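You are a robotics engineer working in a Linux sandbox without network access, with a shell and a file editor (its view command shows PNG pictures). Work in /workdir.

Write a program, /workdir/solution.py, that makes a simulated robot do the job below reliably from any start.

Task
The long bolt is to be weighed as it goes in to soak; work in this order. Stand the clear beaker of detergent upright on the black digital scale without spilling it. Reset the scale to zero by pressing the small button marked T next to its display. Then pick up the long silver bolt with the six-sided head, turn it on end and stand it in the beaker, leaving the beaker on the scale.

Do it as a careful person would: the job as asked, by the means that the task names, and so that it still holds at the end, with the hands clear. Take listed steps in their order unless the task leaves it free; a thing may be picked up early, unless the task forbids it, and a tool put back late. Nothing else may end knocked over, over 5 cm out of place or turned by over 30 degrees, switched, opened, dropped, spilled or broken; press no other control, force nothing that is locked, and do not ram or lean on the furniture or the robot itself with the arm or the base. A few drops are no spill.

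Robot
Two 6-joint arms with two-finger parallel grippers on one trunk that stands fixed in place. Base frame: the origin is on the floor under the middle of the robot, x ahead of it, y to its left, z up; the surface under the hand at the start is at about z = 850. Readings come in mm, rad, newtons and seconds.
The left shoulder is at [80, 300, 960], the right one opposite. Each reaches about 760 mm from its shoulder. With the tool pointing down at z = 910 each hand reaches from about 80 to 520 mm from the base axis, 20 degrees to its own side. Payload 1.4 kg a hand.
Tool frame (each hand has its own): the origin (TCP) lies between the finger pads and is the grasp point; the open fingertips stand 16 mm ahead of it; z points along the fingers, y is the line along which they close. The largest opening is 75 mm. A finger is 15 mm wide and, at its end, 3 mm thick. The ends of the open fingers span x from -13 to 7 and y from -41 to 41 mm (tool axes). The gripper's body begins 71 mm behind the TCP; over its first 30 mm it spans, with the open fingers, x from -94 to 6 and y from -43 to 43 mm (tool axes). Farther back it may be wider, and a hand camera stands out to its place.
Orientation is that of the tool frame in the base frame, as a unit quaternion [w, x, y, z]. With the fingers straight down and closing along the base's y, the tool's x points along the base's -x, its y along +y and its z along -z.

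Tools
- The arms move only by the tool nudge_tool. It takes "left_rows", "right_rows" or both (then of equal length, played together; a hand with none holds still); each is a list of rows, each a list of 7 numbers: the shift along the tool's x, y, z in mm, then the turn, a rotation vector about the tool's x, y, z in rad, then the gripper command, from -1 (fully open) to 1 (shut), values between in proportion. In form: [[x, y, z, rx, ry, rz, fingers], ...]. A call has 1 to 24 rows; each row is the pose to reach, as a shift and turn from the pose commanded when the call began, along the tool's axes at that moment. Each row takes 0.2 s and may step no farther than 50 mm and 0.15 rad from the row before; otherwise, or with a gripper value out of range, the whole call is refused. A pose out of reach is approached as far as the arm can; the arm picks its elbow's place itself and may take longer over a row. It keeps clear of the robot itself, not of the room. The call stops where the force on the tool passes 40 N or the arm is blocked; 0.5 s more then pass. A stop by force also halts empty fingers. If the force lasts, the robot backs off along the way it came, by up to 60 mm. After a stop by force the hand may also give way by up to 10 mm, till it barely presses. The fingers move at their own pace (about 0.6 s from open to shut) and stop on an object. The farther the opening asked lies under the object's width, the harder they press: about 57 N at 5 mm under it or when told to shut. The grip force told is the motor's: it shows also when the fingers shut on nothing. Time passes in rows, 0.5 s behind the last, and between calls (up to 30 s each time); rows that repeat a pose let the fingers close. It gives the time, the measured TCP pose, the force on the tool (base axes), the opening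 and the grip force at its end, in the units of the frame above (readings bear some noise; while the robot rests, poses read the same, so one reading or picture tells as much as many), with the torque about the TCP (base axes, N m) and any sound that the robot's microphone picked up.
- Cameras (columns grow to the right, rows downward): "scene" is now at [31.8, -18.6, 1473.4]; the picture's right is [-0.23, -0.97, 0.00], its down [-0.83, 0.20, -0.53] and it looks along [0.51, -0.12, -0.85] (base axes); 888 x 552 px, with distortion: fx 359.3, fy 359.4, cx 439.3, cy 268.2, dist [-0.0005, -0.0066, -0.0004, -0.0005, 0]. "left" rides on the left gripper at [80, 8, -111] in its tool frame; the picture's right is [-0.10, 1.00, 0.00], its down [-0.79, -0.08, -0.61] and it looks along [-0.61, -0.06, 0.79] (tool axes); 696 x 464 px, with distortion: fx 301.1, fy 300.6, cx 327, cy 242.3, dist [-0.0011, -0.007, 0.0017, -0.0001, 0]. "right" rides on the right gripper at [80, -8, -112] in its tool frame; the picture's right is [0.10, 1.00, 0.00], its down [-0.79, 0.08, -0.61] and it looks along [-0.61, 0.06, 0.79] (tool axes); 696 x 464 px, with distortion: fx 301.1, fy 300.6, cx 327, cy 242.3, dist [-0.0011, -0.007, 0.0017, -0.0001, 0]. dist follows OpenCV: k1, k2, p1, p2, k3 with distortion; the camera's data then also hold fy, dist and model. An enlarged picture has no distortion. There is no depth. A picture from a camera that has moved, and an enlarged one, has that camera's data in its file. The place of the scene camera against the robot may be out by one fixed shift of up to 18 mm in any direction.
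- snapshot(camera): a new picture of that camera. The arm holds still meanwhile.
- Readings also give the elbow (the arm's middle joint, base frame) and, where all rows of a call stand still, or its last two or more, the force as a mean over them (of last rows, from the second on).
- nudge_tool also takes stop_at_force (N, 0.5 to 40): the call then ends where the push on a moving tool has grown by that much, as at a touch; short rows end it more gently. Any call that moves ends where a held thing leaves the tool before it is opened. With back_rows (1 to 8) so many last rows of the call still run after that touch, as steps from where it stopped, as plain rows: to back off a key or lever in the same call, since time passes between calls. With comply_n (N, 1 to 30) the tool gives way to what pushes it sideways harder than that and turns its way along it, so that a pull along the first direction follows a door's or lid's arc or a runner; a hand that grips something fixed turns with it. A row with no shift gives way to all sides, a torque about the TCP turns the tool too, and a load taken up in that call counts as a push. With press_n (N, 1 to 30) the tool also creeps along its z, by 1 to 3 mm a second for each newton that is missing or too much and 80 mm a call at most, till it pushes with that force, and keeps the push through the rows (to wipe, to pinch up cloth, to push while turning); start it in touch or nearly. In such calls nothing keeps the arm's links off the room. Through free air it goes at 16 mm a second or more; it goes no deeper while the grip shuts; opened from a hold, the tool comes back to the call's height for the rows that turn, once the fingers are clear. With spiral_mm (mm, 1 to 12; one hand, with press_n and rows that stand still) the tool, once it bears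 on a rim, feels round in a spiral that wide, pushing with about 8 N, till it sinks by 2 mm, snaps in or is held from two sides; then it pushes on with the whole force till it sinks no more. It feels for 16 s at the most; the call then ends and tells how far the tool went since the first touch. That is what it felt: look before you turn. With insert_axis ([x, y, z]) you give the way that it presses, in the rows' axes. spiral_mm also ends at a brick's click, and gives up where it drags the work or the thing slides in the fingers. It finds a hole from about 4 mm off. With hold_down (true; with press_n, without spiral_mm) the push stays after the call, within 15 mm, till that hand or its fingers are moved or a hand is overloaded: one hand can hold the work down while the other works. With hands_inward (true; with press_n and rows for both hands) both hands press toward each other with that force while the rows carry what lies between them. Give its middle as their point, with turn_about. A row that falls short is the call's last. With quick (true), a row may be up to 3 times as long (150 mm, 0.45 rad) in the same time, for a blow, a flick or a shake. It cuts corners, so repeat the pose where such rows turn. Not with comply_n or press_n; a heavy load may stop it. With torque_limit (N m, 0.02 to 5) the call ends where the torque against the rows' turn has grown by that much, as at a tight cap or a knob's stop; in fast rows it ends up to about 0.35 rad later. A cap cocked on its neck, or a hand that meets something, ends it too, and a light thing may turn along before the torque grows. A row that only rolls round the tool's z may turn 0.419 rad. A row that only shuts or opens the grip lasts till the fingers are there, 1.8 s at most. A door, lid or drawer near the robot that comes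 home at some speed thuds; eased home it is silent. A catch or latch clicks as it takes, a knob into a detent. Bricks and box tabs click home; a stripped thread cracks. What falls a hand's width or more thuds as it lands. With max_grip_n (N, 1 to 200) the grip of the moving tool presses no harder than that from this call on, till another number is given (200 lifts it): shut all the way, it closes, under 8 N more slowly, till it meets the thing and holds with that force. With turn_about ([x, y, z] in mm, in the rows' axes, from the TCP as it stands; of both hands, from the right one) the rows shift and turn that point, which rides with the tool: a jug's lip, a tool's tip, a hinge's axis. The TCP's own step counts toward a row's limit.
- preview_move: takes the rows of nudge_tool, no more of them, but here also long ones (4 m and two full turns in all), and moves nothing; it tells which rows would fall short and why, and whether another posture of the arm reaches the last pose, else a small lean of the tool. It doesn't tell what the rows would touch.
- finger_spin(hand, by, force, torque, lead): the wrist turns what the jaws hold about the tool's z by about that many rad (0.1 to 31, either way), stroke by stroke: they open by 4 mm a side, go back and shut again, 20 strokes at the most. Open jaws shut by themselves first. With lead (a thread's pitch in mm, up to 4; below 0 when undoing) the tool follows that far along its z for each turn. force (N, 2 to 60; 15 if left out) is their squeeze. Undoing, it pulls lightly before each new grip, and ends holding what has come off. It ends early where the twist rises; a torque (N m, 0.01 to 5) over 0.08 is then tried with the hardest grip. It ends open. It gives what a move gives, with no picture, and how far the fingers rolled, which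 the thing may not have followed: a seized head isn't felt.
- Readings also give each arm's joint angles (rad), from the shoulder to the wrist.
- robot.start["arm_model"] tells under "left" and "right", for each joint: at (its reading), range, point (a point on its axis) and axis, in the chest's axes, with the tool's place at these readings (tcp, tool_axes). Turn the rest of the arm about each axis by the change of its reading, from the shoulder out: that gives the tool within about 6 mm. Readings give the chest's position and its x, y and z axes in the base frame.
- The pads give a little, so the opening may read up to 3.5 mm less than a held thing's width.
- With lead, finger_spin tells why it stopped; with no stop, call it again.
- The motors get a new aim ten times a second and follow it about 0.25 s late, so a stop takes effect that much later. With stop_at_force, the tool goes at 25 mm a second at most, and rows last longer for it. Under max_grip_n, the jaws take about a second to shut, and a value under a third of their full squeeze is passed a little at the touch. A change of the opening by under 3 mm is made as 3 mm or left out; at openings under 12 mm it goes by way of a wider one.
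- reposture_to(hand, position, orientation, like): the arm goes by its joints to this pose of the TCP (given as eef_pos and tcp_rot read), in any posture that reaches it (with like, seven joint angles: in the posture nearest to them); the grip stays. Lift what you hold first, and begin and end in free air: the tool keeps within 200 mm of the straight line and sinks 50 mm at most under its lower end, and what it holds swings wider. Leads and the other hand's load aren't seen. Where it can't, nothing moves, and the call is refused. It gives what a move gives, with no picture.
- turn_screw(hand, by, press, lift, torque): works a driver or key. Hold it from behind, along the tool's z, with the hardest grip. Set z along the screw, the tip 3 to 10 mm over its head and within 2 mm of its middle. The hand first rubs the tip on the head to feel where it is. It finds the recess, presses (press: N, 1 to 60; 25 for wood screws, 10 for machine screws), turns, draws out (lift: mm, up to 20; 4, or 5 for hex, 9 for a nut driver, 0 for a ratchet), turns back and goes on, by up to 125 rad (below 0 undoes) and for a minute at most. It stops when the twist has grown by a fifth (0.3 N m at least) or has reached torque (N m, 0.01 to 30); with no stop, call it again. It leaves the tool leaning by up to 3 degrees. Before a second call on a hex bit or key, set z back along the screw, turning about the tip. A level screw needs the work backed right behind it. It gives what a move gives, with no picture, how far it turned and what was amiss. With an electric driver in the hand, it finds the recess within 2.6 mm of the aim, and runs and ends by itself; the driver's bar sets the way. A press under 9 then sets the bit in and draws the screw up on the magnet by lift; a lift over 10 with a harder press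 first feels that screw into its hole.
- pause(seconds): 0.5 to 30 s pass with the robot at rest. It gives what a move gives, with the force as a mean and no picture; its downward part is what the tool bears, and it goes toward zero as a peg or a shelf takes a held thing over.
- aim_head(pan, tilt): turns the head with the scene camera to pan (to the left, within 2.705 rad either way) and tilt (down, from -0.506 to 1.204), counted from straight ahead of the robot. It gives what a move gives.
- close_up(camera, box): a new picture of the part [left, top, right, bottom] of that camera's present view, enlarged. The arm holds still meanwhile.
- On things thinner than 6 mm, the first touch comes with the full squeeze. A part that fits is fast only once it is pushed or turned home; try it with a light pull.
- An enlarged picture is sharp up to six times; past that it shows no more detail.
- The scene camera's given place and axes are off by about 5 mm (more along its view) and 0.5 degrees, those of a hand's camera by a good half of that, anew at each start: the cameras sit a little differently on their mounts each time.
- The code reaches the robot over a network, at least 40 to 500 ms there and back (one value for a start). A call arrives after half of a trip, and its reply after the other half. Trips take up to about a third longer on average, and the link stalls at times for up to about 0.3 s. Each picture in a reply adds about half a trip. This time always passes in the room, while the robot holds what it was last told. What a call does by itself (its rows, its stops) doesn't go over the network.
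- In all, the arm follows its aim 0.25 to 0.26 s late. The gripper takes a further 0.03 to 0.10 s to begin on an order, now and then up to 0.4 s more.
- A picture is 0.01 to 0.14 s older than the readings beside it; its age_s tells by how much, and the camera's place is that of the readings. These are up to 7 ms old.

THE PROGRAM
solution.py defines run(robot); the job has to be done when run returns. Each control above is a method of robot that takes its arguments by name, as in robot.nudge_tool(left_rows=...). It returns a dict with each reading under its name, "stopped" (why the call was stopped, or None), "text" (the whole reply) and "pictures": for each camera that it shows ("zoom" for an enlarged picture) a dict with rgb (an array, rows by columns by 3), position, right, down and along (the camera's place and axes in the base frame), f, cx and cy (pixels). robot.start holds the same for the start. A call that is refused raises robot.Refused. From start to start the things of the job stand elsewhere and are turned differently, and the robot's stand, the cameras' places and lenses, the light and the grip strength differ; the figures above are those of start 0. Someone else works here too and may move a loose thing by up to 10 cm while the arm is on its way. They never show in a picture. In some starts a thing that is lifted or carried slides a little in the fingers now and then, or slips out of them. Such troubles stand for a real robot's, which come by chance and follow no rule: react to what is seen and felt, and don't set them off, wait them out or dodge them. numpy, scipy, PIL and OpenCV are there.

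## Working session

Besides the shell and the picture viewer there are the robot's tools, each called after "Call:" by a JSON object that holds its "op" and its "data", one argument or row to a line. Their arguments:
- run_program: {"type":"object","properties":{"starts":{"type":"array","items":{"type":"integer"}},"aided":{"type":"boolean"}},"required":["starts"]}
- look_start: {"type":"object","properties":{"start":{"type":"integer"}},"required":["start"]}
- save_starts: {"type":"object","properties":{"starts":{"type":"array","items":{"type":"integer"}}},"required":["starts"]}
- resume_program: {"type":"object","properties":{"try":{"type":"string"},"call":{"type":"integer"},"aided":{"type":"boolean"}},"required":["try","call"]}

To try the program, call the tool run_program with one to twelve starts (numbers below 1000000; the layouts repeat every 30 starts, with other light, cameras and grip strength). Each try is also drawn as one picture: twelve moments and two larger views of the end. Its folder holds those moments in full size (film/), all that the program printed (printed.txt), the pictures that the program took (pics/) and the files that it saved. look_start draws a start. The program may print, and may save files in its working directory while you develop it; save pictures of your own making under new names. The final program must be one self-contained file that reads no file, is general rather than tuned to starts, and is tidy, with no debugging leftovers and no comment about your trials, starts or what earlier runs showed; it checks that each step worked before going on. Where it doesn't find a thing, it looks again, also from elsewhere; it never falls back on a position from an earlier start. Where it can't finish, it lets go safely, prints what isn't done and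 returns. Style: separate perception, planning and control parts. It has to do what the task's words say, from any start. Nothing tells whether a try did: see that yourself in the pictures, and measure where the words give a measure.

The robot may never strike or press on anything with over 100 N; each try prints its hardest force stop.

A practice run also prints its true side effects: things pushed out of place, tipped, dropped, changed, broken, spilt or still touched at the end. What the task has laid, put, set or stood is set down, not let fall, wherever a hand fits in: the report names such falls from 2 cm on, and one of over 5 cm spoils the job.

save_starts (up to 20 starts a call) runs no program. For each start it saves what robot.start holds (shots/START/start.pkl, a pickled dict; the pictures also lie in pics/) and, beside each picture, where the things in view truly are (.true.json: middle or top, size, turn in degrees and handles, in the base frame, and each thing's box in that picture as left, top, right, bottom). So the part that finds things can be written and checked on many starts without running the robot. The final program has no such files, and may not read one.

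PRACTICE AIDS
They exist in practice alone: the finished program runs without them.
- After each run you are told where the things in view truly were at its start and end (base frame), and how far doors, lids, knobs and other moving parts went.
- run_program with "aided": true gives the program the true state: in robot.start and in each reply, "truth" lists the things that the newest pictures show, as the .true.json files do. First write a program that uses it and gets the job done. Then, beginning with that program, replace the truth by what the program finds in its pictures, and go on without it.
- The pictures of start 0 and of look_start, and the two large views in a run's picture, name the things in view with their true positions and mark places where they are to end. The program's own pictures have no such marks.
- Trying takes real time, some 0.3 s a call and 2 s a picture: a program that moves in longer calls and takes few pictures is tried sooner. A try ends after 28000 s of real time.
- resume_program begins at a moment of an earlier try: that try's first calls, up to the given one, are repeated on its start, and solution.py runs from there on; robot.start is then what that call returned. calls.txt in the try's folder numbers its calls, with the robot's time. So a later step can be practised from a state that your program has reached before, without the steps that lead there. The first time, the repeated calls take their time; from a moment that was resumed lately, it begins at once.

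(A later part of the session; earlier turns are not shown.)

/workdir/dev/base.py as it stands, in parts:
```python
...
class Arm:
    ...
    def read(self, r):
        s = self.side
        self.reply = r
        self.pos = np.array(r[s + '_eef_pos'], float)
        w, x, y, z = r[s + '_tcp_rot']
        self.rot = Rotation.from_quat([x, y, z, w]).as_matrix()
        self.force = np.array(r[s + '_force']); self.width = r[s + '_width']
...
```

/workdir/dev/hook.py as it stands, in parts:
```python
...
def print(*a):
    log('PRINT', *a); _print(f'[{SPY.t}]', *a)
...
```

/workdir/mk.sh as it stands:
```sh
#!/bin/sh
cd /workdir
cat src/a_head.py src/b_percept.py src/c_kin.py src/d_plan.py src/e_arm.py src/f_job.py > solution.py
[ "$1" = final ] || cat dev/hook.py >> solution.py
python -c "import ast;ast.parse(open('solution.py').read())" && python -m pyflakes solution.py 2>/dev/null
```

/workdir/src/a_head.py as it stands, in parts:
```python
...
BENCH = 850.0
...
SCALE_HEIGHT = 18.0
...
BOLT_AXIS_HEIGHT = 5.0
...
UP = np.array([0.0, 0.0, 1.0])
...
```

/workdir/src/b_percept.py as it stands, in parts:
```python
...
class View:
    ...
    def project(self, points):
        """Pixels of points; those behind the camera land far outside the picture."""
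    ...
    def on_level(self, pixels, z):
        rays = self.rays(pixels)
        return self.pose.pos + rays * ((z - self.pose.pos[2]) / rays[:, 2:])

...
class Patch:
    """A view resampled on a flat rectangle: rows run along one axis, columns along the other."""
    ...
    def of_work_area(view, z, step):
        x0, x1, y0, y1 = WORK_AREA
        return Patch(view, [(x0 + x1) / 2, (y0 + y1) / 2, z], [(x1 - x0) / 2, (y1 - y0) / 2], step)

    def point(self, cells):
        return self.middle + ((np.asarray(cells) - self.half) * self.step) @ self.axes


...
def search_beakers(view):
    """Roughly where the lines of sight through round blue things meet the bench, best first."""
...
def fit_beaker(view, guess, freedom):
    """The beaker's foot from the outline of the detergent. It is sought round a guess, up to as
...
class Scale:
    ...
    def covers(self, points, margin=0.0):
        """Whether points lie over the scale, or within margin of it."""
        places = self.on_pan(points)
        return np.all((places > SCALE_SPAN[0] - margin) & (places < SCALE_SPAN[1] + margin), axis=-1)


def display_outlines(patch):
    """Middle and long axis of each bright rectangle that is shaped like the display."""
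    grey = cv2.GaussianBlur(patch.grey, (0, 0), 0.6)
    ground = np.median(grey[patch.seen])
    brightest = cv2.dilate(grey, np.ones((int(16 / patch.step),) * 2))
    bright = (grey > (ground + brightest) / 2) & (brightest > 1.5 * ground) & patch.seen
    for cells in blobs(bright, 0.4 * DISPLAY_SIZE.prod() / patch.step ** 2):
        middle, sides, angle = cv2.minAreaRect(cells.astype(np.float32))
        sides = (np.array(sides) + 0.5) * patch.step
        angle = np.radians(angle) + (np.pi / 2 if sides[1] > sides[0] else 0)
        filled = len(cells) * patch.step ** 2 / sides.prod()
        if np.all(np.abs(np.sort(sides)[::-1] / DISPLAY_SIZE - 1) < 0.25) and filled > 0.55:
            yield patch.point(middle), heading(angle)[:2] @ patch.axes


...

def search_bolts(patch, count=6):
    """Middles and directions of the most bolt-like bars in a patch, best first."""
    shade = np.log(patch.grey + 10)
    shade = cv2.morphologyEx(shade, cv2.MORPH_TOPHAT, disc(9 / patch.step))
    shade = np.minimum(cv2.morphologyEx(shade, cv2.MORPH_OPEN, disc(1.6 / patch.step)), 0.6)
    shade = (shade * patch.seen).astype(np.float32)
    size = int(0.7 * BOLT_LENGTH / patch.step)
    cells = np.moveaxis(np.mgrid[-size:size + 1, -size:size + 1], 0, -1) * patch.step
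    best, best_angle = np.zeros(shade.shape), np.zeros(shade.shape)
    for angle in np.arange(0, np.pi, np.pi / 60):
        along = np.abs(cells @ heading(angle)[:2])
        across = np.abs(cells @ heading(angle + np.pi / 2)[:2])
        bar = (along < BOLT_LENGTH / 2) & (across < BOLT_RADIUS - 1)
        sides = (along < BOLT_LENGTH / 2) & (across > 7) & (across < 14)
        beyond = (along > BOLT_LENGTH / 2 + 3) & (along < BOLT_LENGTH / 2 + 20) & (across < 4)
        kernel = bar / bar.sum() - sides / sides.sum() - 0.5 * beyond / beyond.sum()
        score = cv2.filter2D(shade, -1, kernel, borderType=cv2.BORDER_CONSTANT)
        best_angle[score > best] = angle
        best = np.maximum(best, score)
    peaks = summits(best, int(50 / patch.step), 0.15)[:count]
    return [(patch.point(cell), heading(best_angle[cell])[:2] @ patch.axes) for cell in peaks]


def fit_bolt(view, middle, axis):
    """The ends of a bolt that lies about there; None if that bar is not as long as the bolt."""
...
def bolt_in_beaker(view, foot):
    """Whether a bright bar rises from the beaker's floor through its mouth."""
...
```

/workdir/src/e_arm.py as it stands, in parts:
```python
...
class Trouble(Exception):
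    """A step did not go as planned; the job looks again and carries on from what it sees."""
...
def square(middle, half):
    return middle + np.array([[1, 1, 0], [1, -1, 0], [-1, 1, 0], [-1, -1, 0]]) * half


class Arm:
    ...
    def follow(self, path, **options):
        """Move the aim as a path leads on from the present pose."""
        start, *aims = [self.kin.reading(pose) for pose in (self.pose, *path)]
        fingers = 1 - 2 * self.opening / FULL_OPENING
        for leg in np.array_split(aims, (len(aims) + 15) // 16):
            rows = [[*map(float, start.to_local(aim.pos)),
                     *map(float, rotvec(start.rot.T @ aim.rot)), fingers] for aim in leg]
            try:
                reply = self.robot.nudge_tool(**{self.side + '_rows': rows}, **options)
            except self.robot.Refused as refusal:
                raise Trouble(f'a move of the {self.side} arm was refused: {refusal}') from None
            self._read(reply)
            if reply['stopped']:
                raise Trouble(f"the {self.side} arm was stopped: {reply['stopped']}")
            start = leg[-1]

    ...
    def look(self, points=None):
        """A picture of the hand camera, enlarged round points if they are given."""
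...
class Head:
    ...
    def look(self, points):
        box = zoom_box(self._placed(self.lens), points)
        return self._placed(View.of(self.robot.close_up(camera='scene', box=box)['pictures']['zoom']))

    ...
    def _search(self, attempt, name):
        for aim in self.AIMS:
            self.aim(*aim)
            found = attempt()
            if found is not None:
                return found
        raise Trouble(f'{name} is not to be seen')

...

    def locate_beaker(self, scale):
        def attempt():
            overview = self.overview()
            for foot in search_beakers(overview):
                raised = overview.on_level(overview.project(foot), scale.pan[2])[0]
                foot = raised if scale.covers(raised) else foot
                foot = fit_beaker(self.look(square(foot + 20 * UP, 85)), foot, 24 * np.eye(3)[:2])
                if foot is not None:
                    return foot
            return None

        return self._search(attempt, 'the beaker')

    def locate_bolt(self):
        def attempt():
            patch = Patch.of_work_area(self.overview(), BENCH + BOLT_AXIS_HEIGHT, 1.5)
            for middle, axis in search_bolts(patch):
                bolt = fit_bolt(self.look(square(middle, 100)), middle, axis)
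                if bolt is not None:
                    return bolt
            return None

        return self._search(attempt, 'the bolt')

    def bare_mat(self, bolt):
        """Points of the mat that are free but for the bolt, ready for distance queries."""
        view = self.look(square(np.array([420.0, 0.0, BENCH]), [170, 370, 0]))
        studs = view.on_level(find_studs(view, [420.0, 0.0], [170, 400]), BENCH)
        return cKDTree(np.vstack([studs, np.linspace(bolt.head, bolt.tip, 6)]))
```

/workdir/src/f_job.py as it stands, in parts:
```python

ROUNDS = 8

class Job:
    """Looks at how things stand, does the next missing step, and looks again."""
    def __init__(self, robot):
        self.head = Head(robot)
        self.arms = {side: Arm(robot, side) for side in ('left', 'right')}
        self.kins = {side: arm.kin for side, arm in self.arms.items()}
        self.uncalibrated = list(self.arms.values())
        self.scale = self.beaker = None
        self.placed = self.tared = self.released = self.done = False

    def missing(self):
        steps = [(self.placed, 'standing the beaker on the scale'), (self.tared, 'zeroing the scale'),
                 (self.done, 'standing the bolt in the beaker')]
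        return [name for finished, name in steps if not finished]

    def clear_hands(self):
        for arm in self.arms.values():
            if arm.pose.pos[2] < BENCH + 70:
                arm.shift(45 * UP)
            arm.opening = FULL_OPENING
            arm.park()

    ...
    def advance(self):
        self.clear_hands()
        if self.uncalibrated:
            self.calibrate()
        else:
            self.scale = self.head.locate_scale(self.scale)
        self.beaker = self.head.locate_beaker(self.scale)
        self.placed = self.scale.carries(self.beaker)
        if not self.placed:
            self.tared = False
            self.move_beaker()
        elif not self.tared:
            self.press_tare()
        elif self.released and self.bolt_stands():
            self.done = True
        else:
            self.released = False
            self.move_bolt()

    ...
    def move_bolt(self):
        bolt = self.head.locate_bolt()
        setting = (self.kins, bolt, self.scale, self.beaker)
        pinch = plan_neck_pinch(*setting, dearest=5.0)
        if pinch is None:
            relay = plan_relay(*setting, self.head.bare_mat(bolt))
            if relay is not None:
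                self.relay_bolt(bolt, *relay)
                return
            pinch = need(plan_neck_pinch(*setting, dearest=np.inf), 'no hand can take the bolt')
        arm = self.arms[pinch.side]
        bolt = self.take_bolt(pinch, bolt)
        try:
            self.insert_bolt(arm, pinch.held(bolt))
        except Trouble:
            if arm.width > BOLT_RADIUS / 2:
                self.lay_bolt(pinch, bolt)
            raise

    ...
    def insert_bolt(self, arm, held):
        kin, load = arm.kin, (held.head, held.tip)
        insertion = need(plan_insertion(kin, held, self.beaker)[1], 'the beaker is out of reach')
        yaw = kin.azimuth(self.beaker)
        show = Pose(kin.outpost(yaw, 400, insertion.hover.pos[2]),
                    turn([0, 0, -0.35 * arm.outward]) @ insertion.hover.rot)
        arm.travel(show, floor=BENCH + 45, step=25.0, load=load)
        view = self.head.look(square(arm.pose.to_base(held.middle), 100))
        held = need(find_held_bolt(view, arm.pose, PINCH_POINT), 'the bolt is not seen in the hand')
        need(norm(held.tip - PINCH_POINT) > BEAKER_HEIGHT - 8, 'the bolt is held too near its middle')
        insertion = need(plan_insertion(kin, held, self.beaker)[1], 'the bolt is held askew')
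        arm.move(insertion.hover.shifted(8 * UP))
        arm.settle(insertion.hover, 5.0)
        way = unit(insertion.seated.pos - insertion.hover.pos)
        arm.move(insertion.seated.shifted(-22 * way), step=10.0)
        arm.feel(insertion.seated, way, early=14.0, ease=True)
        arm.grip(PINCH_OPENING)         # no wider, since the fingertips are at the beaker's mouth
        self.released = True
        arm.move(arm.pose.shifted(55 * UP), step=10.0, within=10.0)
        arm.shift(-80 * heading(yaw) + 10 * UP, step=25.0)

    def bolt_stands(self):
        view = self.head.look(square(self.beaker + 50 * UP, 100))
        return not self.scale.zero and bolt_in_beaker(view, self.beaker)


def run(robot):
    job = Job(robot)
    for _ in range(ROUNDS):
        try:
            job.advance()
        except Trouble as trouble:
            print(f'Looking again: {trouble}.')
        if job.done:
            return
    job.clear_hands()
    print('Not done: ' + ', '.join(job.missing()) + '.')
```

```bash
cd /workdir && python - <<'E'
p='src/e_arm.py'; s=open(p).read()
s=s.replace('''            try:
                reply = self.robot.nudge_tool(**{self.side + '_rows': rows}, **options)
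            except self.robot.Refused as refusal:
                raise Trouble(f'a move of the {self.side} arm was refused: {refusal}') from None
''','''            reply = self.robot.nudge_tool(**{self.side + '_rows': rows}, **options)
''')
s=s.replace('''                raise Trouble(f"the {self.side} arm was stopped: {reply['stopped']}")''','''                raise Trouble(reply['stopped'])''')
s=s.replace('''            reply = self.robot.nudge_tool(**{self.side + '_rows': rows}, **options)
''','''            try:
                reply = self.robot.nudge_tool(**{self.side + '_rows': rows}, **options)
            except self.robot.Refused as refusal:
                raise Trouble(f'a move of the {self.side} arm was refused: {refusal}') from None
''')
a=s.index("    def locate_beaker"); b=s.index("    def bare_mat")
s=s[:a]+'''    def locate_beaker(self, scale):
        def attempt():
            overview = self.overview()
            for foot in search_beakers(overview):
                foot = scale.supported(overview, foot)
                foot = fit_beaker(self.look(square(foot + 20 * UP, 85)), foot, 24 * np.eye(3)[:2])
                if foot is not None:
                    return foot
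            return None

        return self._search(attempt, 'the beaker')

    def locate_bolt(self, scale):
        def attempt():
            overview = self.overview()
            patch = Patch.of_work_area(overview, BENCH + BOLT_AXIS_HEIGHT, 1.5)
            for middle, axis in search_bolts(patch):
                middle = scale.supported(overview, middle)
                bolt = fit_bolt(self.look(square(middle, 100)), middle, axis)
                if bolt is not None:
                    return bolt
            return None

        return self._search(attempt, 'the bolt')

'''+s[b:]
open(p,'w').write(s)

p='src/b_percept.py'; s=open(p).read()
s=s.replace('''

def display_outlines(patch):''','''
    def supported(self, view, point):
        """A point that was taken to rest on the bench, raised along its line of sight onto the
        scale if that is where the line ends."""
        raised = view.on_level(view.project(point), point[2] + SCALE_HEIGHT)[0]
        return raised if self.covers(raised) else point


def display_outlines(patch):''')
s=s.replace("def search_bolts(patch, count=6):","def search_bolts(patch):").replace("0.15)[:count]","0.15)[:6]")
open(p,'w').write(s)

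p='src/f_job.py'; s=open(p).read()
s=s.replace("ROUNDS = 8","ROUNDS = 16")
s=s.replace("self.placed = self.tared = self.released = self.done = False","self.placed = self.tared = self.done = False")
s=s.replace("        elif self.released and self.bolt_stands():","        elif self.bolt_stands():")
s=s.replace("            self.released = False\n","").replace("        self.released = True\n","")
s=s.replace("self.head.locate_bolt()","self.head.locate_bolt(self.scale)")
s=s.replace('''        view = self.head.look(square(self.beaker + 50 * UP, 100))
        return not self.scale.zero and bolt_in_beaker(view, self.beaker)
''','''        """Whether the scale feels the bolt and the camera sees it in the beaker."""
        return not self.scale.zero and bolt_in_beaker(
            self.head.look(square(self.beaker + 50 * UP, 100)), self.beaker)
''')
a=s.index("def run(robot)")
s=s[:a]+'''def run(robot):
    job = Job(robot)
    for _ in range(ROUNDS):
        try:
            job.advance()
        except (Trouble, robot.Refused) as trouble:
            print(f'Looking again: {trouble}.')
        if job.done:
            return
    try:
        job.clear_hands()
    except Trouble as trouble:
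        print(f'The hands are not clear: {trouble}.')
    print('Not done: ' + ', '.join(job.missing()) + '.')
'''
open(p,'w').write(s)
E
./mk.sh; awk 'length>100{print FILENAME": "FNR": "length}' src/*.py; for c in $(grep -o '^[A-Z_]\{3,\}' src/*.py | cut -d: -f2 | sort -u); do n=$(cat src/*.py | grep -c "\b$c\b"); [ $n -lt 2 ] && echo unused $c; done; for c in $(grep -ho 'def [a-z_]*' src/*.py | cut -c5- | sort -u); do n=$(cat src/*.py | grep -c "\b$c\b"); [ $n -lt 2 ] && echo unused $c; done
```

```text
src/b_percept.py: 244: 105
src/b_percept.py: 247: 101
src/b_percept.py: 282: 101
src/b_percept.py: 402: 102
src/b_percept.py: 428: 101
src/b_percept.py: 438: 102
src/b_percept.py: 451: 102
src/b_percept.py: 475: 102
src/c_kin.py: 11: 101
src/c_kin.py: 21: 102
src/d_plan.py: 51: 101
src/e_arm.py: 38: 102
src/e_arm.py: 142: 101
src/e_arm.py: 188: 102
src/f_job.py: 18: 102
src/f_job.py: 212: 102
```

Call:
{"op": "run_program", "data": {
  "starts": [20,22,23,24,25,26,27,28,29,0],
  "aided": true
}}

```text
start 20: the program ran to its end; ended at 227 s after 158 calls; force stops 0; side effects: none; picture: runs/012_start20/film.png
truly, at the start (base frame, mm): cup of bath detergent middle [552.0, 308.0, 897.0], turned 175.0 degrees; small digital scale pan top [678.0, 20.0, 868.0], turned -90.0 degrees; small digital scale tare button middle [574.0, -35.0, 869.0], slid to -0.0 (shut 0.0, open 2.0); long hex bolt middle [439.0, 3.0, 856.0], turned -99.0 degrees; face gear middle [505.0, -310.0, 857.0], turned -90.0 degrees; scorched armature middle [420.0, -500.0, 871.0], turned -90.0 degrees; new armature middle [495.0, -500.0, 871.0], turned -90.0 degrees; grease brush middle [345.0, -520.0, 858.0], turned -90.0 degrees; ball bearing started in its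 seat middle [625.0, -350.0, 872.0], slid to 0.0 (shut 0.0, open 6.0); motor end shield middle [625.0, -350.0, 860.0], turned -90.0 degrees; fuse test key middle [621.0, -556.0, 880.0], slid to -0.0 (shut 0.0, open 2.0); hammer plug middle [637.0, 616.0, 866.0], turned -60.0 degrees; cartridge fuse middle [610.0, -639.0, 855.0], turned -90.0 degrees; crank gear in the case middle [664.0, 456.0, 917.0], turned to -0.0 degrees (shut 0.0, open 360.0); armature tester switch middle [729.0, -544.0, 885.0], turned to -9.0 degrees (shut -9.0, open 9.0); cartridge fuse middle [640.0, -639.0, 855.0], turned -90.0 degrees
truly, at the end (base frame, mm): cup of bath detergent middle [679.0, 9.0, 915.0], turned 141.0 degrees; small digital scale pan top [678.0, 20.0, 868.0], turned -90.0 degrees; small digital scale tare button middle [574.0, -35.0, 869.0], slid to -0.0 (shut 0.0, open 2.0); long hex bolt middle [677.0, -1.0, 934.0], turned 45.0 degrees; scorched armature middle [420.0, -500.0, 871.0], turned -90.0 degrees; new armature middle [495.0, -500.0, 871.0], turned -90.0 degrees; grease brush middle [345.0, -520.0, 858.0], turned -90.0 degrees; face gear middle [505.0, -310.0, 857.0], turned -90.0 degrees; crank gear in the case middle [664.0, 456.0, 917.0], turned to -0.0 degrees (shut 0.0, open 360.0); ball bearing started in its seat middle [625.0, -350.0, 872.0], slid to 0.0 (shut 0.0, open 6.0); motor end shield middle [625.0, -350.0, 860.0], turned -90.0 degrees; fuse test key middle [621.0, -556.0, 880.0], slid to -0.0 (shut 0.0, open 2.0); hammer gear case middle [720.0, 356.0, 894.0], turned -67.0 degrees; hammer plug middle [637.0, 616.0, 866.0], turned -60.0 degrees; cartridge fuse middle [610.0, -639.0, 855.0], turned -90.0 degrees; hammer armature middle [746.0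, 509.0, 893.0], turned to -0.0 degrees (shut 0.0, open 360.0)
truly, parts that move: small digital scale tare button slides from 0 (shut) to 2 (open) mm: -0 at the start, -0 to 1.5 on the way, -0 at the end; ball bearing started in its seat slides from 0 (shut) to 6 (open) mm: 0 at the start, 0 to 0 on the way, 0 at the end; fuse test key slides from 0 (shut) to 2 (open) mm: -0 at the start, -0 to -0 on the way, -0 at the end; crank gear in the case turns from 0 (shut) to 360 (open) degrees: -0 at the start, -0 to -0 on the way, -0 at the end; armature tester switch turns from -9 (shut) to 9 (open) degrees: -9 at the start, -9 to -9 on the way, -9 at the end; press ram slides from 0 (shut) to 32 (open) mm: 0 at the start, 0 to 0 on the way, 0 at the end; hammer armature turns from 0 (shut) to 360 (open) degrees: -0 at the start, -0 to -0 on the way, -0 at the end; bit case lid turns from 0 (shut) to 170 (open) degrees: -0 at the start, -0 to -0 on the way, -0 at the end
[151.1] Looking again: stopped in row 13 (left hand): the held thing left the tool; the commanded pose is now the measured one.
end 225.1 158

start 22: the program ran to its end; ended at 216 s after 186 calls; force stops 0; side effects: none; picture: runs/012_start22/film.png
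truly, at the start (base frame, mm): cup of bath detergent middle [465.0, 228.0, 897.0], turned 169.0 degrees; small digital scale pan top [678.0, -30.0, 868.0], turned -90.0 degrees; small digital scale tare button middle [574.0, -85.0, 869.0], slid to -0.0 (shut 0.0, open 2.0); long hex bolt middle [498.0, -191.0, 856.0], turned 56.0 degrees; face gear middle [505.0, -360.0, 857.0], turned -90.0 degrees; motor end shield middle [625.0, -400.0, 860.0], turned -90.0 degrees; scorched armature middle [420.0, -550.0, 871.0], turned -90.0 degrees; new armature middle [495.0, -550.0, 871.0], turned -90.0 degrees; grease brush middle [345.0, -570.0, 858.0], turned -90.0 degrees; crank gear in the case middle [664.0, 406.0, 917.0], turned to -0.0 degrees (shut 0.0, open 360.0); small digital scale middle [660.0, -30.0, 859.0], turned -90.0 degrees; fuse test key middle [621.0, -606.0, 880.0], slid to -0.0 (shut 0.0, open 2.0); hammer gear case middle [720.0, 306.0, 894.0], turned -67.0 degrees; press ram middle [790.0, -320.0, 1042.0], slid to 0.0 (shut 0.0, open 32.0); hammer plug middle [637.0, 566.0, 866.0], turned -60.0 degrees; armature tester switch middle [729.0, -594.0, 885.0], turned to -9.0 degrees (shut -9.0, open 9.0)
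truly, at the end (base frame, mm): cup of bath detergent middle [686.0, -24.0, 915.0], turned 158.0 degrees; small digital scale pan top [678.0, -30.0, 868.0], turned -90.0 degrees; small digital scale tare button middle [574.0, -85.0, 869.0], slid to -0.0 (shut 0.0, open 2.0); long hex bolt middle [678.0, -24.0, 927.0], turned 34.0 degrees; scorched armature middle [420.0, -550.0, 871.0], turned -90.0 degrees; face gear middle [505.0, -360.0, 857.0], turned -90.0 degrees; new armature middle [495.0, -550.0, 871.0], turned -90.0 degrees; grease brush middle [345.0, -570.0, 858.0], turned -90.0 degrees; crank gear in the case middle [664.0, 406.0, 917.0], turned to -0.0 degrees (shut 0.0, open 360.0); ball bearing started in its seat middle [625.0, -400.0, 872.0], slid to 0.0 (shut 0.0, open 6.0); motor end shield middle [625.0, -400.0, 860.0], turned -90.0 degrees; hammer plug middle [637.0, 566.0, 866.0], turned -60.0 degrees; fuse test key middle [621.0, -606.0, 880.0], slid to -0.0 (shut 0.0, open 2.0); hammer gear case middle [720.0, 306.0, 894.0], turned -67.0 degrees; press ram middle [790.0, -320.0, 1042.0], slid to 0.0 (shut 0.0, open 32.0)
truly, parts that move: small digital scale tare button slides from 0 (shut) to 2 (open) mm: -0 at the start, -0 to -0 on the way, -0 at the end; crank gear in the case turns from 0 (shut) to 360 (open) degrees: -0 at the start, -0 to -0 on the way, -0 at the end; fuse test key slides from 0 (shut) to 2 (open) mm: -0 at the start, -0 to -0 on the way, -0 at the end; press ram slides from 0 (shut) to 32 (open) mm: 0 at the start, 0 to 0 on the way, 0 at the end; armature tester switch turns from -9 (shut) to 9 (open) degrees: -9 at the start, -9 to -9 on the way, -9 at the end; hammer armature turns from 0 (shut) to 360 (open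) degrees: -0 at the start, -0 to -0 on the way, -0 at the end; ball bearing started in its seat slides from 0 (shut) to 6 (open) mm: 0 at the start, 0 to 0 on the way, 0 at the end; press lever turns from 0 (shut) to 140 (open) degrees: -0 at the start, -0 to -0 on the way, -0 at the end
end 215.5 186

start 23: the program ran to its end; ended at 163 s after 138 calls; force stops 0; side effects: none; picture: runs/012_start23/film.png
truly, at the start (base frame, mm): cup of bath detergent middle [518.0, 194.0, 897.0], turned 38.0 degrees; small digital scale pan top [678.0, -80.0, 868.0], turned -90.0 degrees; small digital scale tare button middle [574.0, -135.0, 869.0], slid to -0.0 (shut 0.0, open 2.0); long hex bolt middle [455.0, -237.0, 856.0], turned 104.0 degrees; face gear middle [505.0, -410.0, 857.0], turned -90.0 degrees; crank gear in the case middle [664.0, 356.0, 917.0], turned to -0.0 degrees (shut 0.0, open 360.0); motor end shield middle [625.0, -450.0, 860.0], turned -90.0 degrees; hammer gear case middle [720.0, 256.0, 894.0], turned -67.0 degrees; new armature middle [495.0, -600.0, 871.0], turned -90.0 degrees; hammer plug middle [637.0, 516.0, 866.0], turned -60.0 degrees; small digital scale middle [660.0, -80.0, 859.0], turned -90.0 degrees; hammer armature middle [746.0, 409.0, 893.0], turned to -0.0 degrees (shut 0.0, open 360.0); press ram middle [790.0, -370.0, 1042.0], slid to 0.0 (shut 0.0, open 32.0); flange screw middle [842.0, 294.0, 856.0], turned 94.0 degrees
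truly, at the end (base frame, mm): cup of bath detergent middle [676.0, -78.0, 915.0], turned 7.0 degrees; small digital scale pan top [678.0, -80.0, 868.0], turned -90.0 degrees; small digital scale tare button middle [574.0, -135.0, 869.0], slid to -0.0 (shut 0.0, open 2.0); long hex bolt middle [669.0, -76.0, 926.0], turned 14.0 degrees; face gear middle [505.0, -410.0, 857.0], turned -90.0 degrees; scorched armature middle [420.0, -600.0, 871.0], turned -90.0 degrees; new armature middle [495.0, -600.0, 871.0], turned -90.0 degrees; grease brush middle [345.0, -620.0, 858.0], turned -90.0 degrees; crank gear in the case middle [664.0, 356.0, 917.0], turned to -0.0 degrees (shut 0.0, open 360.0); ball bearing started in its seat middle [625.0, -450.0, 872.0], slid to 0.0 (shut 0.0, open 6.0); motor end shield middle [625.0, -450.0, 860.0], turned -90.0 degrees; hammer plug middle [637.0, 516.0, 866.0], turned -60.0 degrees; hammer gear case middle [720.0, 256.0, 894.0], turned -67.0 degrees; press ram middle [790.0, -370.0, 1042.0], slid to 0.0 (shut 0.0, open 32.0); hammer armature middle [746.0, 409.0, 893.0], turned to -0.0 degrees (shut 0.0, open 360.0)
truly, parts that move: small digital scale tare button slides from 0 (shut) to 2 (open) mm: -0 at the start, -0 to 0.3 on the way, -0 at the end; crank gear in the case turns from 0 (shut) to 360 (open) degrees: -0 at the start, -0 to -0 on the way, -0 at the end; hammer armature turns from 0 (shut) to 360 (open) degrees: -0 at the start, -0 to -0 on the way, -0 at the end; press ram slides from 0 (shut) to 32 (open) mm: 0 at the start, 0 to 0 on the way, 0 at the end; ball bearing started in its seat slides from 0 (shut) to 6 (open) mm: 0 at the start, 0 to 0 on the way, 0 at the end; press lever turns from 0 (shut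) to 140 (open) degrees: -0 at the start, -0 to -0 on the way, -0 at the end; bit case lid turns from 0 (shut) to 170 (open) degrees: -0 at the start, -0 to -0 on the way, -0 at the end
end 162.1 138

start 24: the program ran to its end; ended at 195 s after 128 calls; force stops 0; side effects: none; picture: runs/012_start24/film.png
truly, at the start (base frame, mm): cup of bath detergent middle [498.0, 213.0, 897.0], turned 109.0 degrees; small digital scale pan top [678.0, -30.0, 868.0], turned -90.0 degrees; small digital scale tare button middle [574.0, -85.0, 869.0], slid to -0.0 (shut 0.0, open 2.0); long hex bolt middle [504.0, -120.0, 856.0], turned 90.0 degrees; face gear middle [505.0, -360.0, 857.0], turned -90.0 degrees; ball bearing started in its seat middle [625.0, -400.0, 872.0], slid to 0.0 (shut 0.0, open 6.0); motor end shield middle [625.0, -400.0, 860.0], turned -90.0 degrees; scorched armature middle [420.0, -550.0, 871.0], turned -90.0 degrees; new armature middle [495.0, -550.0, 871.0], turned -90.0 degrees; grease brush middle [345.0, -570.0, 858.0], turned -90.0 degrees; crank gear in the case middle [664.0, 406.0, 917.0], turned to -0.0 degrees (shut 0.0, open 360.0); small digital scale middle [660.0, -30.0, 859.0], turned -90.0 degrees; fuse test key middle [621.0, -606.0, 880.0], slid to -0.0 (shut 0.0, open 2.0); hammer gear case middle [720.0, 306.0, 894.0], turned -67.0 degrees; press ram middle [790.0, -320.0, 1042.0], slid to 0.0 (shut 0.0, open 32.0); hammer plug middle [637.0, 566.0, 866.0], turned -60.0 degrees
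truly, at the end (base frame, mm): cup of bath detergent middle [669.0, -27.0, 915.0], turned 94.0 degrees; small digital scale pan top [678.0, -30.0, 868.0], turned -90.0 degrees; small digital scale tare button middle [574.0, -85.0, 869.0], slid to -0.0 (shut 0.0, open 2.0); long hex bolt middle [663.0, -26.0, 927.0], turned 13.0 degrees; scorched armature middle [420.0, -550.0, 871.0], turned -90.0 degrees; face gear middle [505.0, -360.0, 857.0], turned -90.0 degrees; new armature middle [495.0, -550.0, 871.0], turned -90.0 degrees; grease brush middle [345.0, -570.0, 858.0], turned -90.0 degrees; ball bearing started in its seat middle [625.0, -400.0, 872.0], slid to 0.0 (shut 0.0, open 6.0); crank gear in the case middle [664.0, 406.0, 917.0], turned to -0.0 degrees (shut 0.0, open 360.0); motor end shield middle [625.0, -400.0, 860.0], turned -90.0 degrees; fuse test key middle [621.0, -606.0, 880.0], slid to -0.0 (shut 0.0, open 2.0); hammer plug middle [637.0, 566.0, 866.0], turned -60.0 degrees; hammer gear case middle [720.0, 306.0, 894.0], turned -67.0 degrees; press ram middle [790.0, -320.0, 1042.0], slid to 0.0 (shut 0.0, open 32.0)
truly, parts that move: small digital scale tare button slides from 0 (shut) to 2 (open) mm: -0 at the start, -0 to 0.8 on the way, -0 at the end; ball bearing started in its seat slides from 0 (shut) to 6 (open) mm: 0 at the start, 0 to 0 on the way, 0 at the end; crank gear in the case turns from 0 (shut) to 360 (open) degrees: -0 at the start, -0 to -0 on the way, -0 at the end; fuse test key slides from 0 (shut) to 2 (open) mm: -0 at the start, -0 to -0 on the way, -0 at the end; press ram slides from 0 (shut) to 32 (open) mm: 0 at the start, 0 to 0 on the way, 0 at the end; armature tester switch turns from -9 (shut) to 9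 (open) degrees: -9 at the start, -9 to -9 on the way, -9 at the end; hammer armature turns from 0 (shut) to 360 (open) degrees: -0 at the start, -0 to -0 on the way, -0 at the end; bit case lid turns from 0 (shut) to 170 (open) degrees: -0 at the start, -0 to -0 on the way, -0 at the end
end 192.2 128

start 25: the program ran to its end; ended at 244 s after 179 calls; force stops 0; side effects: none; picture: runs/012_start25/film.png
truly, at the start (base frame, mm): cup of bath detergent middle [517.0, 214.0, 897.0], turned 64.0 degrees; small digital scale pan top [728.0, 20.0, 868.0], turned -90.0 degrees; small digital scale tare button middle [624.0, -35.0, 869.0], slid to -0.0 (shut 0.0, open 2.0); long hex bolt middle [559.0, -210.0, 856.0], turned -159.0 degrees; face gear middle [555.0, -310.0, 857.0], turned -90.0 degrees; scorched armature middle [470.0, -500.0, 871.0], turned -90.0 degrees; grease brush middle [395.0, -520.0, 858.0], turned -90.0 degrees; new armature middle [545.0, -500.0, 871.0], turned -90.0 degrees; ball bearing started in its seat middle [675.0, -350.0, 872.0], slid to 0.0 (shut 0.0, open 6.0); motor end shield middle [675.0, -350.0, 860.0], turned -90.0 degrees; fuse test key middle [671.0, -556.0, 880.0], slid to -0.0 (shut 0.0, open 2.0); cartridge fuse middle [660.0, -639.0, 855.0], turned -90.0 degrees; crank gear in the case middle [714.0, 456.0, 917.0], turned to -0.0 degrees (shut 0.0, open 360.0); small digital scale middle [710.0, 20.0, 859.0], turned -90.0 degrees
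truly, at the end (base frame, mm): cup of bath detergent middle [722.0, 26.0, 915.0], turned 51.0 degrees; small digital scale pan top [728.0, 20.0, 868.0], turned -90.0 degrees; small digital scale tare button middle [624.0, -35.0, 869.0], slid to -0.0 (shut 0.0, open 2.0); long hex bolt middle [717.0, 28.0, 926.0], turned -10.0 degrees; scorched armature middle [470.0, -500.0, 871.0], turned -90.0 degrees; grease brush middle [395.0, -520.0, 858.0], turned -90.0 degrees; new armature middle [545.0, -500.0, 871.0], turned -90.0 degrees; face gear middle [555.0, -310.0, 857.0], turned -90.0 degrees; crank gear in the case middle [714.0, 456.0, 917.0], turned to -0.0 degrees (shut 0.0, open 360.0); ball bearing started in its seat middle [675.0, -350.0, 872.0], slid to 0.0 (shut 0.0, open 6.0); fuse test key middle [671.0, -556.0, 880.0], slid to -0.0 (shut 0.0, open 2.0); motor end shield middle [675.0, -350.0, 860.0], turned -90.0 degrees
truly, parts that move: small digital scale tare button slides from 0 (shut) to 2 (open) mm: -0 at the start, -0 to 0.7 on the way, -0 at the end; ball bearing started in its seat slides from 0 (shut) to 6 (open) mm: 0 at the start, 0 to 0 on the way, 0 at the end; fuse test key slides from 0 (shut) to 2 (open) mm: -0 at the start, -0 to -0 on the way, -0 at the end; crank gear in the case turns from 0 (shut) to 360 (open) degrees: -0 at the start, -0 to -0 on the way, -0 at the end; press ram slides from 0 (shut) to 32 (open) mm: 0 at the start, 0 to 0 on the way, 0 at the end; armature tester switch turns from -9 (shut) to 9 (open) degrees: -9 at the start, -9 to -9 on the way, -9 at the end; hammer armature turns from 0 (shut) to 360 (open) degrees: -0 at the start, -0 to -0 on the way, -0 at the end; bit case lid turns from 0 (shut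) to 170 (open) degrees: -0 at the start, -0 to -0 on the way, -0 at the end
end 242.2 179

start 26: the program ran to its end; ended at 261 s after 200 calls; force stops 0; side effects: none; picture: runs/012_start26/film.png
truly, at the start (base frame, mm): cup of bath detergent middle [468.0, 228.0, 897.0], turned -163.0 degrees; small digital scale pan top [678.0, -30.0, 868.0], turned -90.0 degrees; small digital scale tare button middle [574.0, -85.0, 869.0], slid to -0.0 (shut 0.0, open 2.0); long hex bolt middle [445.0, -108.0, 856.0], turned 153.0 degrees; face gear middle [505.0, -360.0, 857.0], turned -90.0 degrees; scorched armature middle [420.0, -550.0, 871.0], turned -90.0 degrees; ball bearing started in its seat middle [625.0, -400.0, 872.0], slid to 0.0 (shut 0.0, open 6.0); motor end shield middle [625.0, -400.0, 860.0], turned -90.0 degrees; new armature middle [495.0, -550.0, 871.0], turned -90.0 degrees; grease brush middle [345.0, -570.0, 858.0], turned -90.0 degrees; crank gear in the case middle [664.0, 406.0, 917.0], turned to -0.0 degrees (shut 0.0, open 360.0); fuse test key middle [621.0, -606.0, 880.0], slid to -0.0 (shut 0.0, open 2.0); small digital scale middle [660.0, -30.0, 859.0], turned -90.0 degrees; hammer gear case middle [720.0, 306.0, 894.0], turned -67.0 degrees; hammer plug middle [637.0, 566.0, 866.0], turned -60.0 degrees; press ram middle [790.0, -320.0, 1042.0], slid to 0.0 (shut 0.0, open 32.0)
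truly, at the end (base frame, mm): cup of bath detergent middle [677.0, -34.0, 915.0], turned 162.0 degrees; small digital scale pan top [678.0, -30.0, 868.0], turned -90.0 degrees; small digital scale tare button middle [574.0, -85.0, 869.0], slid to -0.0 (shut 0.0, open 2.0); long hex bolt middle [670.0, -31.0, 926.0], turned -19.0 degrees; scorched armature middle [420.0, -550.0, 871.0], turned -90.0 degrees; face gear middle [505.0, -360.0, 857.0], turned -90.0 degrees; new armature middle [495.0, -550.0, 871.0], turned -90.0 degrees; grease brush middle [345.0, -570.0, 858.0], turned -90.0 degrees; crank gear in the case middle [664.0, 406.0, 917.0], turned to -0.0 degrees (shut 0.0, open 360.0); ball bearing started in its seat middle [625.0, -400.0, 872.0], slid to 0.0 (shut 0.0, open 6.0); motor end shield middle [625.0, -400.0, 860.0], turned -90.0 degrees; fuse test key middle [621.0, -606.0, 880.0], slid to -0.0 (shut 0.0, open 2.0); hammer plug middle [637.0, 566.0, 866.0], turned -60.0 degrees; hammer gear case middle [720.0, 306.0, 894.0], turned -67.0 degrees; press ram middle [790.0, -320.0, 1042.0], slid to 0.0 (shut 0.0, open 32.0); hammer armature middle [746.0, 459.0, 893.0], turned to -0.0 degrees (shut 0.0, open 360.0)
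truly, parts that move: small digital scale tare button slides from 0 (shut) to 2 (open) mm: -0 at the start, -0 to 1.7 on the way, -0 at the end; ball bearing started in its seat slides from 0 (shut) to 6 (open) mm: 0 at the start, 0 to 0 on the way, 0 at the end; crank gear in the case turns from 0 (shut) to 360 (open) degrees: -0 at the start, -0 to -0 on the way, -0 at the end; fuse test key slides from 0 (shut) to 2 (open) mm: -0 at the start, -0 to -0 on the way, -0 at the end; press ram slides from 0 (shut) to 32 (open) mm: 0 at the start, 0 to 0 on the way, 0 at the end; armature tester switch turns from -9 (shut) to 9 (open) degrees: -9 at the start, -9 to -9 on the way, -9 at the end; hammer armature turns from 0 (shut) to 360 (open) degrees: -0 at the start, -0 to -0 on the way, -0 at the end; press lever turns from 0 (shut) to 140 (open) degrees: -0 at the start, -0 to -0 on the way, -0 at the end
[136.2] Looking again: the bolt is no longer where it was.
end 259.3 200

start 27: the program ran to its end; ended at 228 s after 186 calls; force stops 0; side effects: none; picture: runs/012_start27/film.png
truly, at the start (base frame, mm): cup of bath detergent middle [450.0, 244.0, 897.0], turned -51.0 degrees; small digital scale pan top [728.0, 20.0, 868.0], turned -90.0 degrees; small digital scale tare button middle [624.0, -35.0, 869.0], slid to -0.0 (shut 0.0, open 2.0); long hex bolt middle [394.0, -123.0, 856.0], turned 174.0 degrees; face gear middle [555.0, -310.0, 857.0], turned -90.0 degrees; scorched armature middle [470.0, -500.0, 871.0], turned -90.0 degrees; grease brush middle [395.0, -520.0, 858.0], turned -90.0 degrees; new armature middle [545.0, -500.0, 871.0], turned -90.0 degrees; ball bearing started in its seat middle [675.0, -350.0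, 872.0], slid to 0.0 (shut 0.0, open 6.0); motor end shield middle [675.0, -350.0, 860.0], turned -90.0 degrees; fuse test key middle [671.0, -556.0, 880.0], slid to -0.0 (shut 0.0, open 2.0); cartridge fuse middle [660.0, -639.0, 855.0], turned -90.0 degrees; crank gear in the case middle [714.0, 456.0, 917.0], turned to -0.0 degrees (shut 0.0, open 360.0); small digital scale middle [710.0, 20.0, 859.0], turned -90.0 degrees
truly, at the end (base frame, mm): cup of bath detergent middle [715.0, 24.0, 915.0], turned -66.0 degrees; small digital scale pan top [728.0, 20.0, 868.0], turned -90.0 degrees; small digital scale tare button middle [624.0, -35.0, 869.0], slid to -0.0 (shut 0.0, open 2.0); long hex bolt middle [711.0, 20.0, 926.0], turned 23.0 degrees; scorched armature middle [470.0, -500.0, 871.0], turned -90.0 degrees; grease brush middle [395.0, -520.0, 858.0], turned -90.0 degrees; new armature middle [545.0, -500.0, 871.0], turned -90.0 degrees; face gear middle [555.0, -310.0, 857.0], turned -90.0 degrees; crank gear in the case middle [714.0, 456.0, 917.0], turned to -0.0 degrees (shut 0.0, open 360.0); ball bearing started in its seat middle [675.0, -350.0, 872.0], slid to 0.0 (shut 0.0, open 6.0); motor end shield middle [675.0, -350.0, 860.0], turned -90.0 degrees; fuse test key middle [671.0, -556.0, 880.0], slid to -0.0 (shut 0.0, open 2.0); hammer gear case middle [770.0, 356.0, 894.0], turned -67.0 degrees
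truly, parts that move: small digital scale tare button slides from 0 (shut) to 2 (open) mm: -0 at the start, -0 to 0.8 on the way, -0 at the end; ball bearing started in its seat slides from 0 (shut) to 6 (open) mm: 0 at the start, 0 to 0 on the way, 0 at the end; fuse test key slides from 0 (shut) to 2 (open) mm: -0 at the start, -0 to -0 on the way, -0 at the end; crank gear in the case turns from 0 (shut) to 360 (open) degrees: -0 at the start, -0 to -0 on the way, -0 at the end; press ram slides from 0 (shut) to 32 (open) mm: 0 at the start, 0 to 0 on the way, 0 at the end; armature tester switch turns from -9 (shut) to 9 (open) degrees: -9 at the start, -9 to -9 on the way, -9 at the end; vice jaw slides from 0 (shut) to 80 (open) mm: 0 at the start, 0 to 0 on the way, 0 at the end; hammer armature turns from 0 (shut) to 360 (open) degrees: -0 at the start, -0 to -0 on the way, -0 at the end
end 226.4 186

start 28: the program ran to its end; ended at 188 s after 136 calls; force stops 0; side effects: none; picture: runs/012_start28/film.png
truly, at the start (base frame, mm): cup of bath detergent middle [419.0, 128.0, 897.0], turned -93.0 degrees; small digital scale pan top [678.0, -30.0, 868.0], turned -90.0 degrees; small digital scale tare button middle [574.0, -85.0, 869.0], slid to -0.0 (shut 0.0, open 2.0); long hex bolt middle [382.0, -62.0, 856.0], turned 175.0 degrees; face gear middle [505.0, -360.0, 857.0], turned -90.0 degrees; motor end shield middle [625.0, -400.0, 860.0], turned -90.0 degrees; scorched armature middle [420.0, -550.0, 871.0], turned -90.0 degrees; new armature middle [495.0, -550.0, 871.0], turned -90.0 degrees; grease brush middle [345.0, -570.0, 858.0], turned -90.0 degrees; crank gear in the case middle [664.0, 406.0, 917.0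], turned to -0.0 degrees (shut 0.0, open 360.0); hammer gear case middle [720.0, 306.0, 894.0], turned -67.0 degrees; hammer plug middle [637.0, 566.0, 866.0], turned -60.0 degrees; fuse test key middle [621.0, -606.0, 880.0], slid to -0.0 (shut 0.0, open 2.0); small digital scale middle [660.0, -30.0, 859.0], turned -90.0 degrees; hammer armature middle [746.0, 459.0, 893.0], turned to -0.0 degrees (shut 0.0, open 360.0); press ram middle [790.0, -320.0, 1042.0], slid to 0.0 (shut 0.0, open 32.0)
truly, at the end (base frame, mm): cup of bath detergent middle [682.0, -28.0, 915.0], turned -119.0 degrees; small digital scale pan top [678.0, -30.0, 868.0], turned -90.0 degrees; small digital scale tare button middle [574.0, -85.0, 869.0], slid to -0.0 (shut 0.0, open 2.0); long hex bolt middle [685.0, -25.0, 927.0], turned -116.0 degrees; scorched armature middle [420.0, -550.0, 871.0], turned -90.0 degrees; face gear middle [505.0, -360.0, 857.0], turned -90.0 degrees; new armature middle [495.0, -550.0, 871.0], turned -90.0 degrees; grease brush middle [345.0, -570.0, 858.0], turned -90.0 degrees; crank gear in the case middle [664.0, 406.0, 917.0], turned to -0.0 degrees (shut 0.0, open 360.0); ball bearing started in its seat middle [625.0, -400.0, 872.0], slid to 0.0 (shut 0.0, open 6.0); motor end shield middle [625.0, -400.0, 860.0], turned -90.0 degrees; hammer plug middle [637.0, 566.0, 866.0], turned -60.0 degrees; fuse test key middle [621.0, -606.0, 880.0], slid to -0.0 (shut 0.0, open 2.0); hammer gear case middle [720.0, 306.0, 894.0], turned -67.0 degrees; press ram middle [790.0, -320.0, 1042.0], slid to 0.0 (shut 0.0, open 32.0)
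truly, parts that move: small digital scale tare button slides from 0 (shut) to 2 (open) mm: -0 at the start, -0 to 0.9 on the way, -0 at the end; crank gear in the case turns from 0 (shut) to 360 (open) degrees: -0 at the start, -0 to -0 on the way, -0 at the end; fuse test key slides from 0 (shut) to 2 (open) mm: -0 at the start, -0 to -0 on the way, -0 at the end; hammer armature turns from 0 (shut) to 360 (open) degrees: -0 at the start, -0 to -0 on the way, -0 at the end; press ram slides from 0 (shut) to 32 (open) mm: 0 at the start, 0 to 0 on the way, 0 at the end; armature tester switch turns from -9 (shut) to 9 (open) degrees: -9 at the start, -9 to -9 on the way, -9 at the end; ball bearing started in its seat slides from 0 (shut) to 6 (open) mm: 0 at the start, 0 to 0 on the way, 0 at the end; bit case lid turns from 0 (shut) to 170 (open) degrees: -0 at the start, -0 to -0 on the way, -0 at the end
end 186.1 136

start 29: the program ran to its end; ended at 163 s after 134 calls; force stops 0; side effects: none; picture: runs/012_start29/film.png
truly, at the start (base frame, mm): cup of bath detergent middle [489.0, 94.0, 897.0], turned 66.0 degrees; small digital scale pan top [678.0, -30.0, 868.0], turned -90.0 degrees; small digital scale tare button middle [574.0, -85.0, 869.0], slid to -0.0 (shut 0.0, open 2.0); long hex bolt middle [387.0, -74.0, 856.0], turned 137.0 degrees; face gear middle [505.0, -360.0, 857.0], turned -90.0 degrees; motor end shield middle [625.0, -400.0, 860.0], turned -90.0 degrees; scorched armature middle [420.0, -550.0, 871.0], turned -90.0 degrees; new armature middle [495.0, -550.0, 871.0], turned -90.0 degrees; grease brush middle [345.0, -570.0, 858.0], turned -90.0 degrees; crank gear in the case middle [664.0, 406.0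, 917.0], turned to -0.0 degrees (shut 0.0, open 360.0); hammer gear case middle [720.0, 306.0, 894.0], turned -67.0 degrees; hammer plug middle [637.0, 566.0, 866.0], turned -60.0 degrees; small digital scale middle [660.0, -30.0, 859.0], turned -90.0 degrees; hammer armature middle [746.0, 459.0, 893.0], turned to -0.0 degrees (shut 0.0, open 360.0); press ram middle [790.0, -320.0, 1042.0], slid to 0.0 (shut 0.0, open 32.0); armature tester switch middle [729.0, -594.0, 885.0], turned to -9.0 degrees (shut -9.0, open 9.0)
truly, at the end (base frame, mm): cup of bath detergent middle [682.0, -26.0, 915.0], turned 43.0 degrees; small digital scale pan top [678.0, -30.0, 868.0], turned -90.0 degrees; small digital scale tare button middle [574.0, -85.0, 869.0], slid to -0.0 (shut 0.0, open 2.0); long hex bolt middle [686.0, -23.0, 934.0], turned -149.0 degrees; scorched armature middle [420.0, -550.0, 871.0], turned -90.0 degrees; face gear middle [505.0, -360.0, 857.0], turned -90.0 degrees; new armature middle [495.0, -550.0, 871.0], turned -90.0 degrees; grease brush middle [345.0, -570.0, 858.0], turned -90.0 degrees; crank gear in the case middle [664.0, 406.0, 917.0], turned to -0.0 degrees (shut 0.0, open 360.0); ball bearing started in its seat middle [625.0, -400.0, 872.0], slid to 0.0 (shut 0.0, open 6.0); motor end shield middle [625.0, -400.0, 860.0], turned -90.0 degrees; hammer plug middle [637.0, 566.0, 866.0], turned -60.0 degrees; fuse test key middle [621.0, -606.0, 880.0], slid to -0.0 (shut 0.0, open 2.0); hammer gear case middle [720.0, 306.0, 894.0], turned -67.0 degrees; press ram middle [790.0, -320.0, 1042.0], slid to 0.0 (shut 0.0, open 32.0); hammer armature middle [746.0, 459.0, 893.0], turned to -0.0 degrees (shut 0.0, open 360.0)
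truly, parts that move: small digital scale tare button slides from 0 (shut) to 2 (open) mm: -0 at the start, -0 to 1.7 on the way, -0 at the end; crank gear in the case turns from 0 (shut) to 360 (open) degrees: -0 at the start, -0 to -0 on the way, -0 at the end; hammer armature turns from 0 (shut) to 360 (open) degrees: -0 at the start, -0 to -0 on the way, -0 at the end; press ram slides from 0 (shut) to 32 (open) mm: 0 at the start, 0 to 0 on the way, 0 at the end; armature tester switch turns from -9 (shut) to 9 (open) degrees: -9 at the start, -9 to -9 on the way, -9 at the end; ball bearing started in its seat slides from 0 (shut) to 6 (open) mm: 0 at the start, 0 to 0 on the way, 0 at the end; fuse test key slides from 0 (shut) to 2 (open) mm: -0 at the start, -0 to -0 on the way, -0 at the end; bit case lid turns from 0 (shut) to 170 (open) degrees: -0 at the start, -0 to -0 on the way, -0 at the end
end 161.7 134

start 0: the program ran to its end; ended at 260 s after 195 calls; force stops 0; side effects: none; picture: runs/012_start0/film.png
truly, at the start (base frame, mm): cup of bath detergent middle [480.0, 173.0, 897.0], turned -59.0 degrees; small digital scale pan top [728.0, 20.0, 868.0], turned -90.0 degrees; small digital scale tare button middle [624.0, -35.0, 869.0], slid to -0.0 (shut 0.0, open 2.0); long hex bolt middle [451.0, -87.0, 856.0], turned -124.0 degrees; face gear middle [555.0, -310.0, 857.0], turned -90.0 degrees; scorched armature middle [470.0, -500.0, 871.0], turned -90.0 degrees; grease brush middle [395.0, -520.0, 858.0], turned -90.0 degrees; new armature middle [545.0, -500.0, 871.0], turned -90.0 degrees; ball bearing started in its seat middle [675.0, -350.0, 872.0], slid to 0.0 (shut 0.0, open 6.0); motor end shield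 middle [675.0, -350.0, 860.0], turned -90.0 degrees; hammer gear case middle [770.0, 356.0, 894.0], turned -67.0 degrees; fuse test key middle [671.0, -556.0, 880.0], slid to -0.0 (shut 0.0, open 2.0); small digital scale middle [710.0, 20.0, 859.0], turned -90.0 degrees; hammer plug middle [687.0, 616.0, 866.0], turned -60.0 degrees; cartridge fuse middle [660.0, -639.0, 855.0], turned -90.0 degrees; hammer armature middle [796.0, 509.0, 893.0], turned to -0.0 degrees (shut 0.0, open 360.0)
truly, at the end (base frame, mm): cup of bath detergent middle [724.0, 26.0, 915.0], turned -65.0 degrees; small digital scale pan top [728.0, 20.0, 868.0], turned -90.0 degrees; small digital scale tare button middle [624.0, -35.0, 869.0], slid to -0.0 (shut 0.0, open 2.0); long hex bolt middle [719.0, 25.0, 927.0], turned -14.0 degrees; scorched armature middle [470.0, -500.0, 871.0], turned -90.0 degrees; grease brush middle [395.0, -520.0, 858.0], turned -90.0 degrees; new armature middle [545.0, -500.0, 871.0], turned -90.0 degrees; face gear middle [555.0, -310.0, 857.0], turned -90.0 degrees; crank gear in the case middle [714.0, 456.0, 917.0], turned to -0.0 degrees (shut 0.0, open 360.0); ball bearing started in its seat middle [675.0, -350.0, 872.0], slid to 0.0 (shut 0.0, open 6.0); motor end shield middle [675.0, -350.0, 860.0], turned -90.0 degrees; fuse test key middle [671.0, -556.0, 880.0], slid to -0.0 (shut 0.0, open 2.0); hammer gear case middle [770.0, 356.0, 894.0], turned -67.0 degrees
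truly, parts that move: small digital scale tare button slides from 0 (shut) to 2 (open) mm: -0 at the start, -0 to 0.3 on the way, -0 at the end; ball bearing started in its seat slides from 0 (shut) to 6 (open) mm: 0 at the start, 0 to 0 on the way, 0 at the end; fuse test key slides from 0 (shut) to 2 (open) mm: -0 at the start, -0 to -0 on the way, -0 at the end; hammer armature turns from 0 (shut) to 360 (open) degrees: -0 at the start, -0 to -0 on the way, -0 at the end; press ram slides from 0 (shut) to 32 (open) mm: 0 at the start, 0 to 0 on the way, 0 at the end; armature tester switch turns from -9 (shut) to 9 (open) degrees: -9 at the start, -9 to -9 on the way, -9 at the end; vice jaw slides from 0 (shut) to 80 (open) mm: 0 at the start, 0 to 0 on the way, 0 at the end; crank gear in the case turns from 0 (shut) to 360 (open) degrees: -0 at the start, -0 to -0 on the way, -0 at the end
[133.2] Looking again: the bolt has been moved.
end 257.8 195
```

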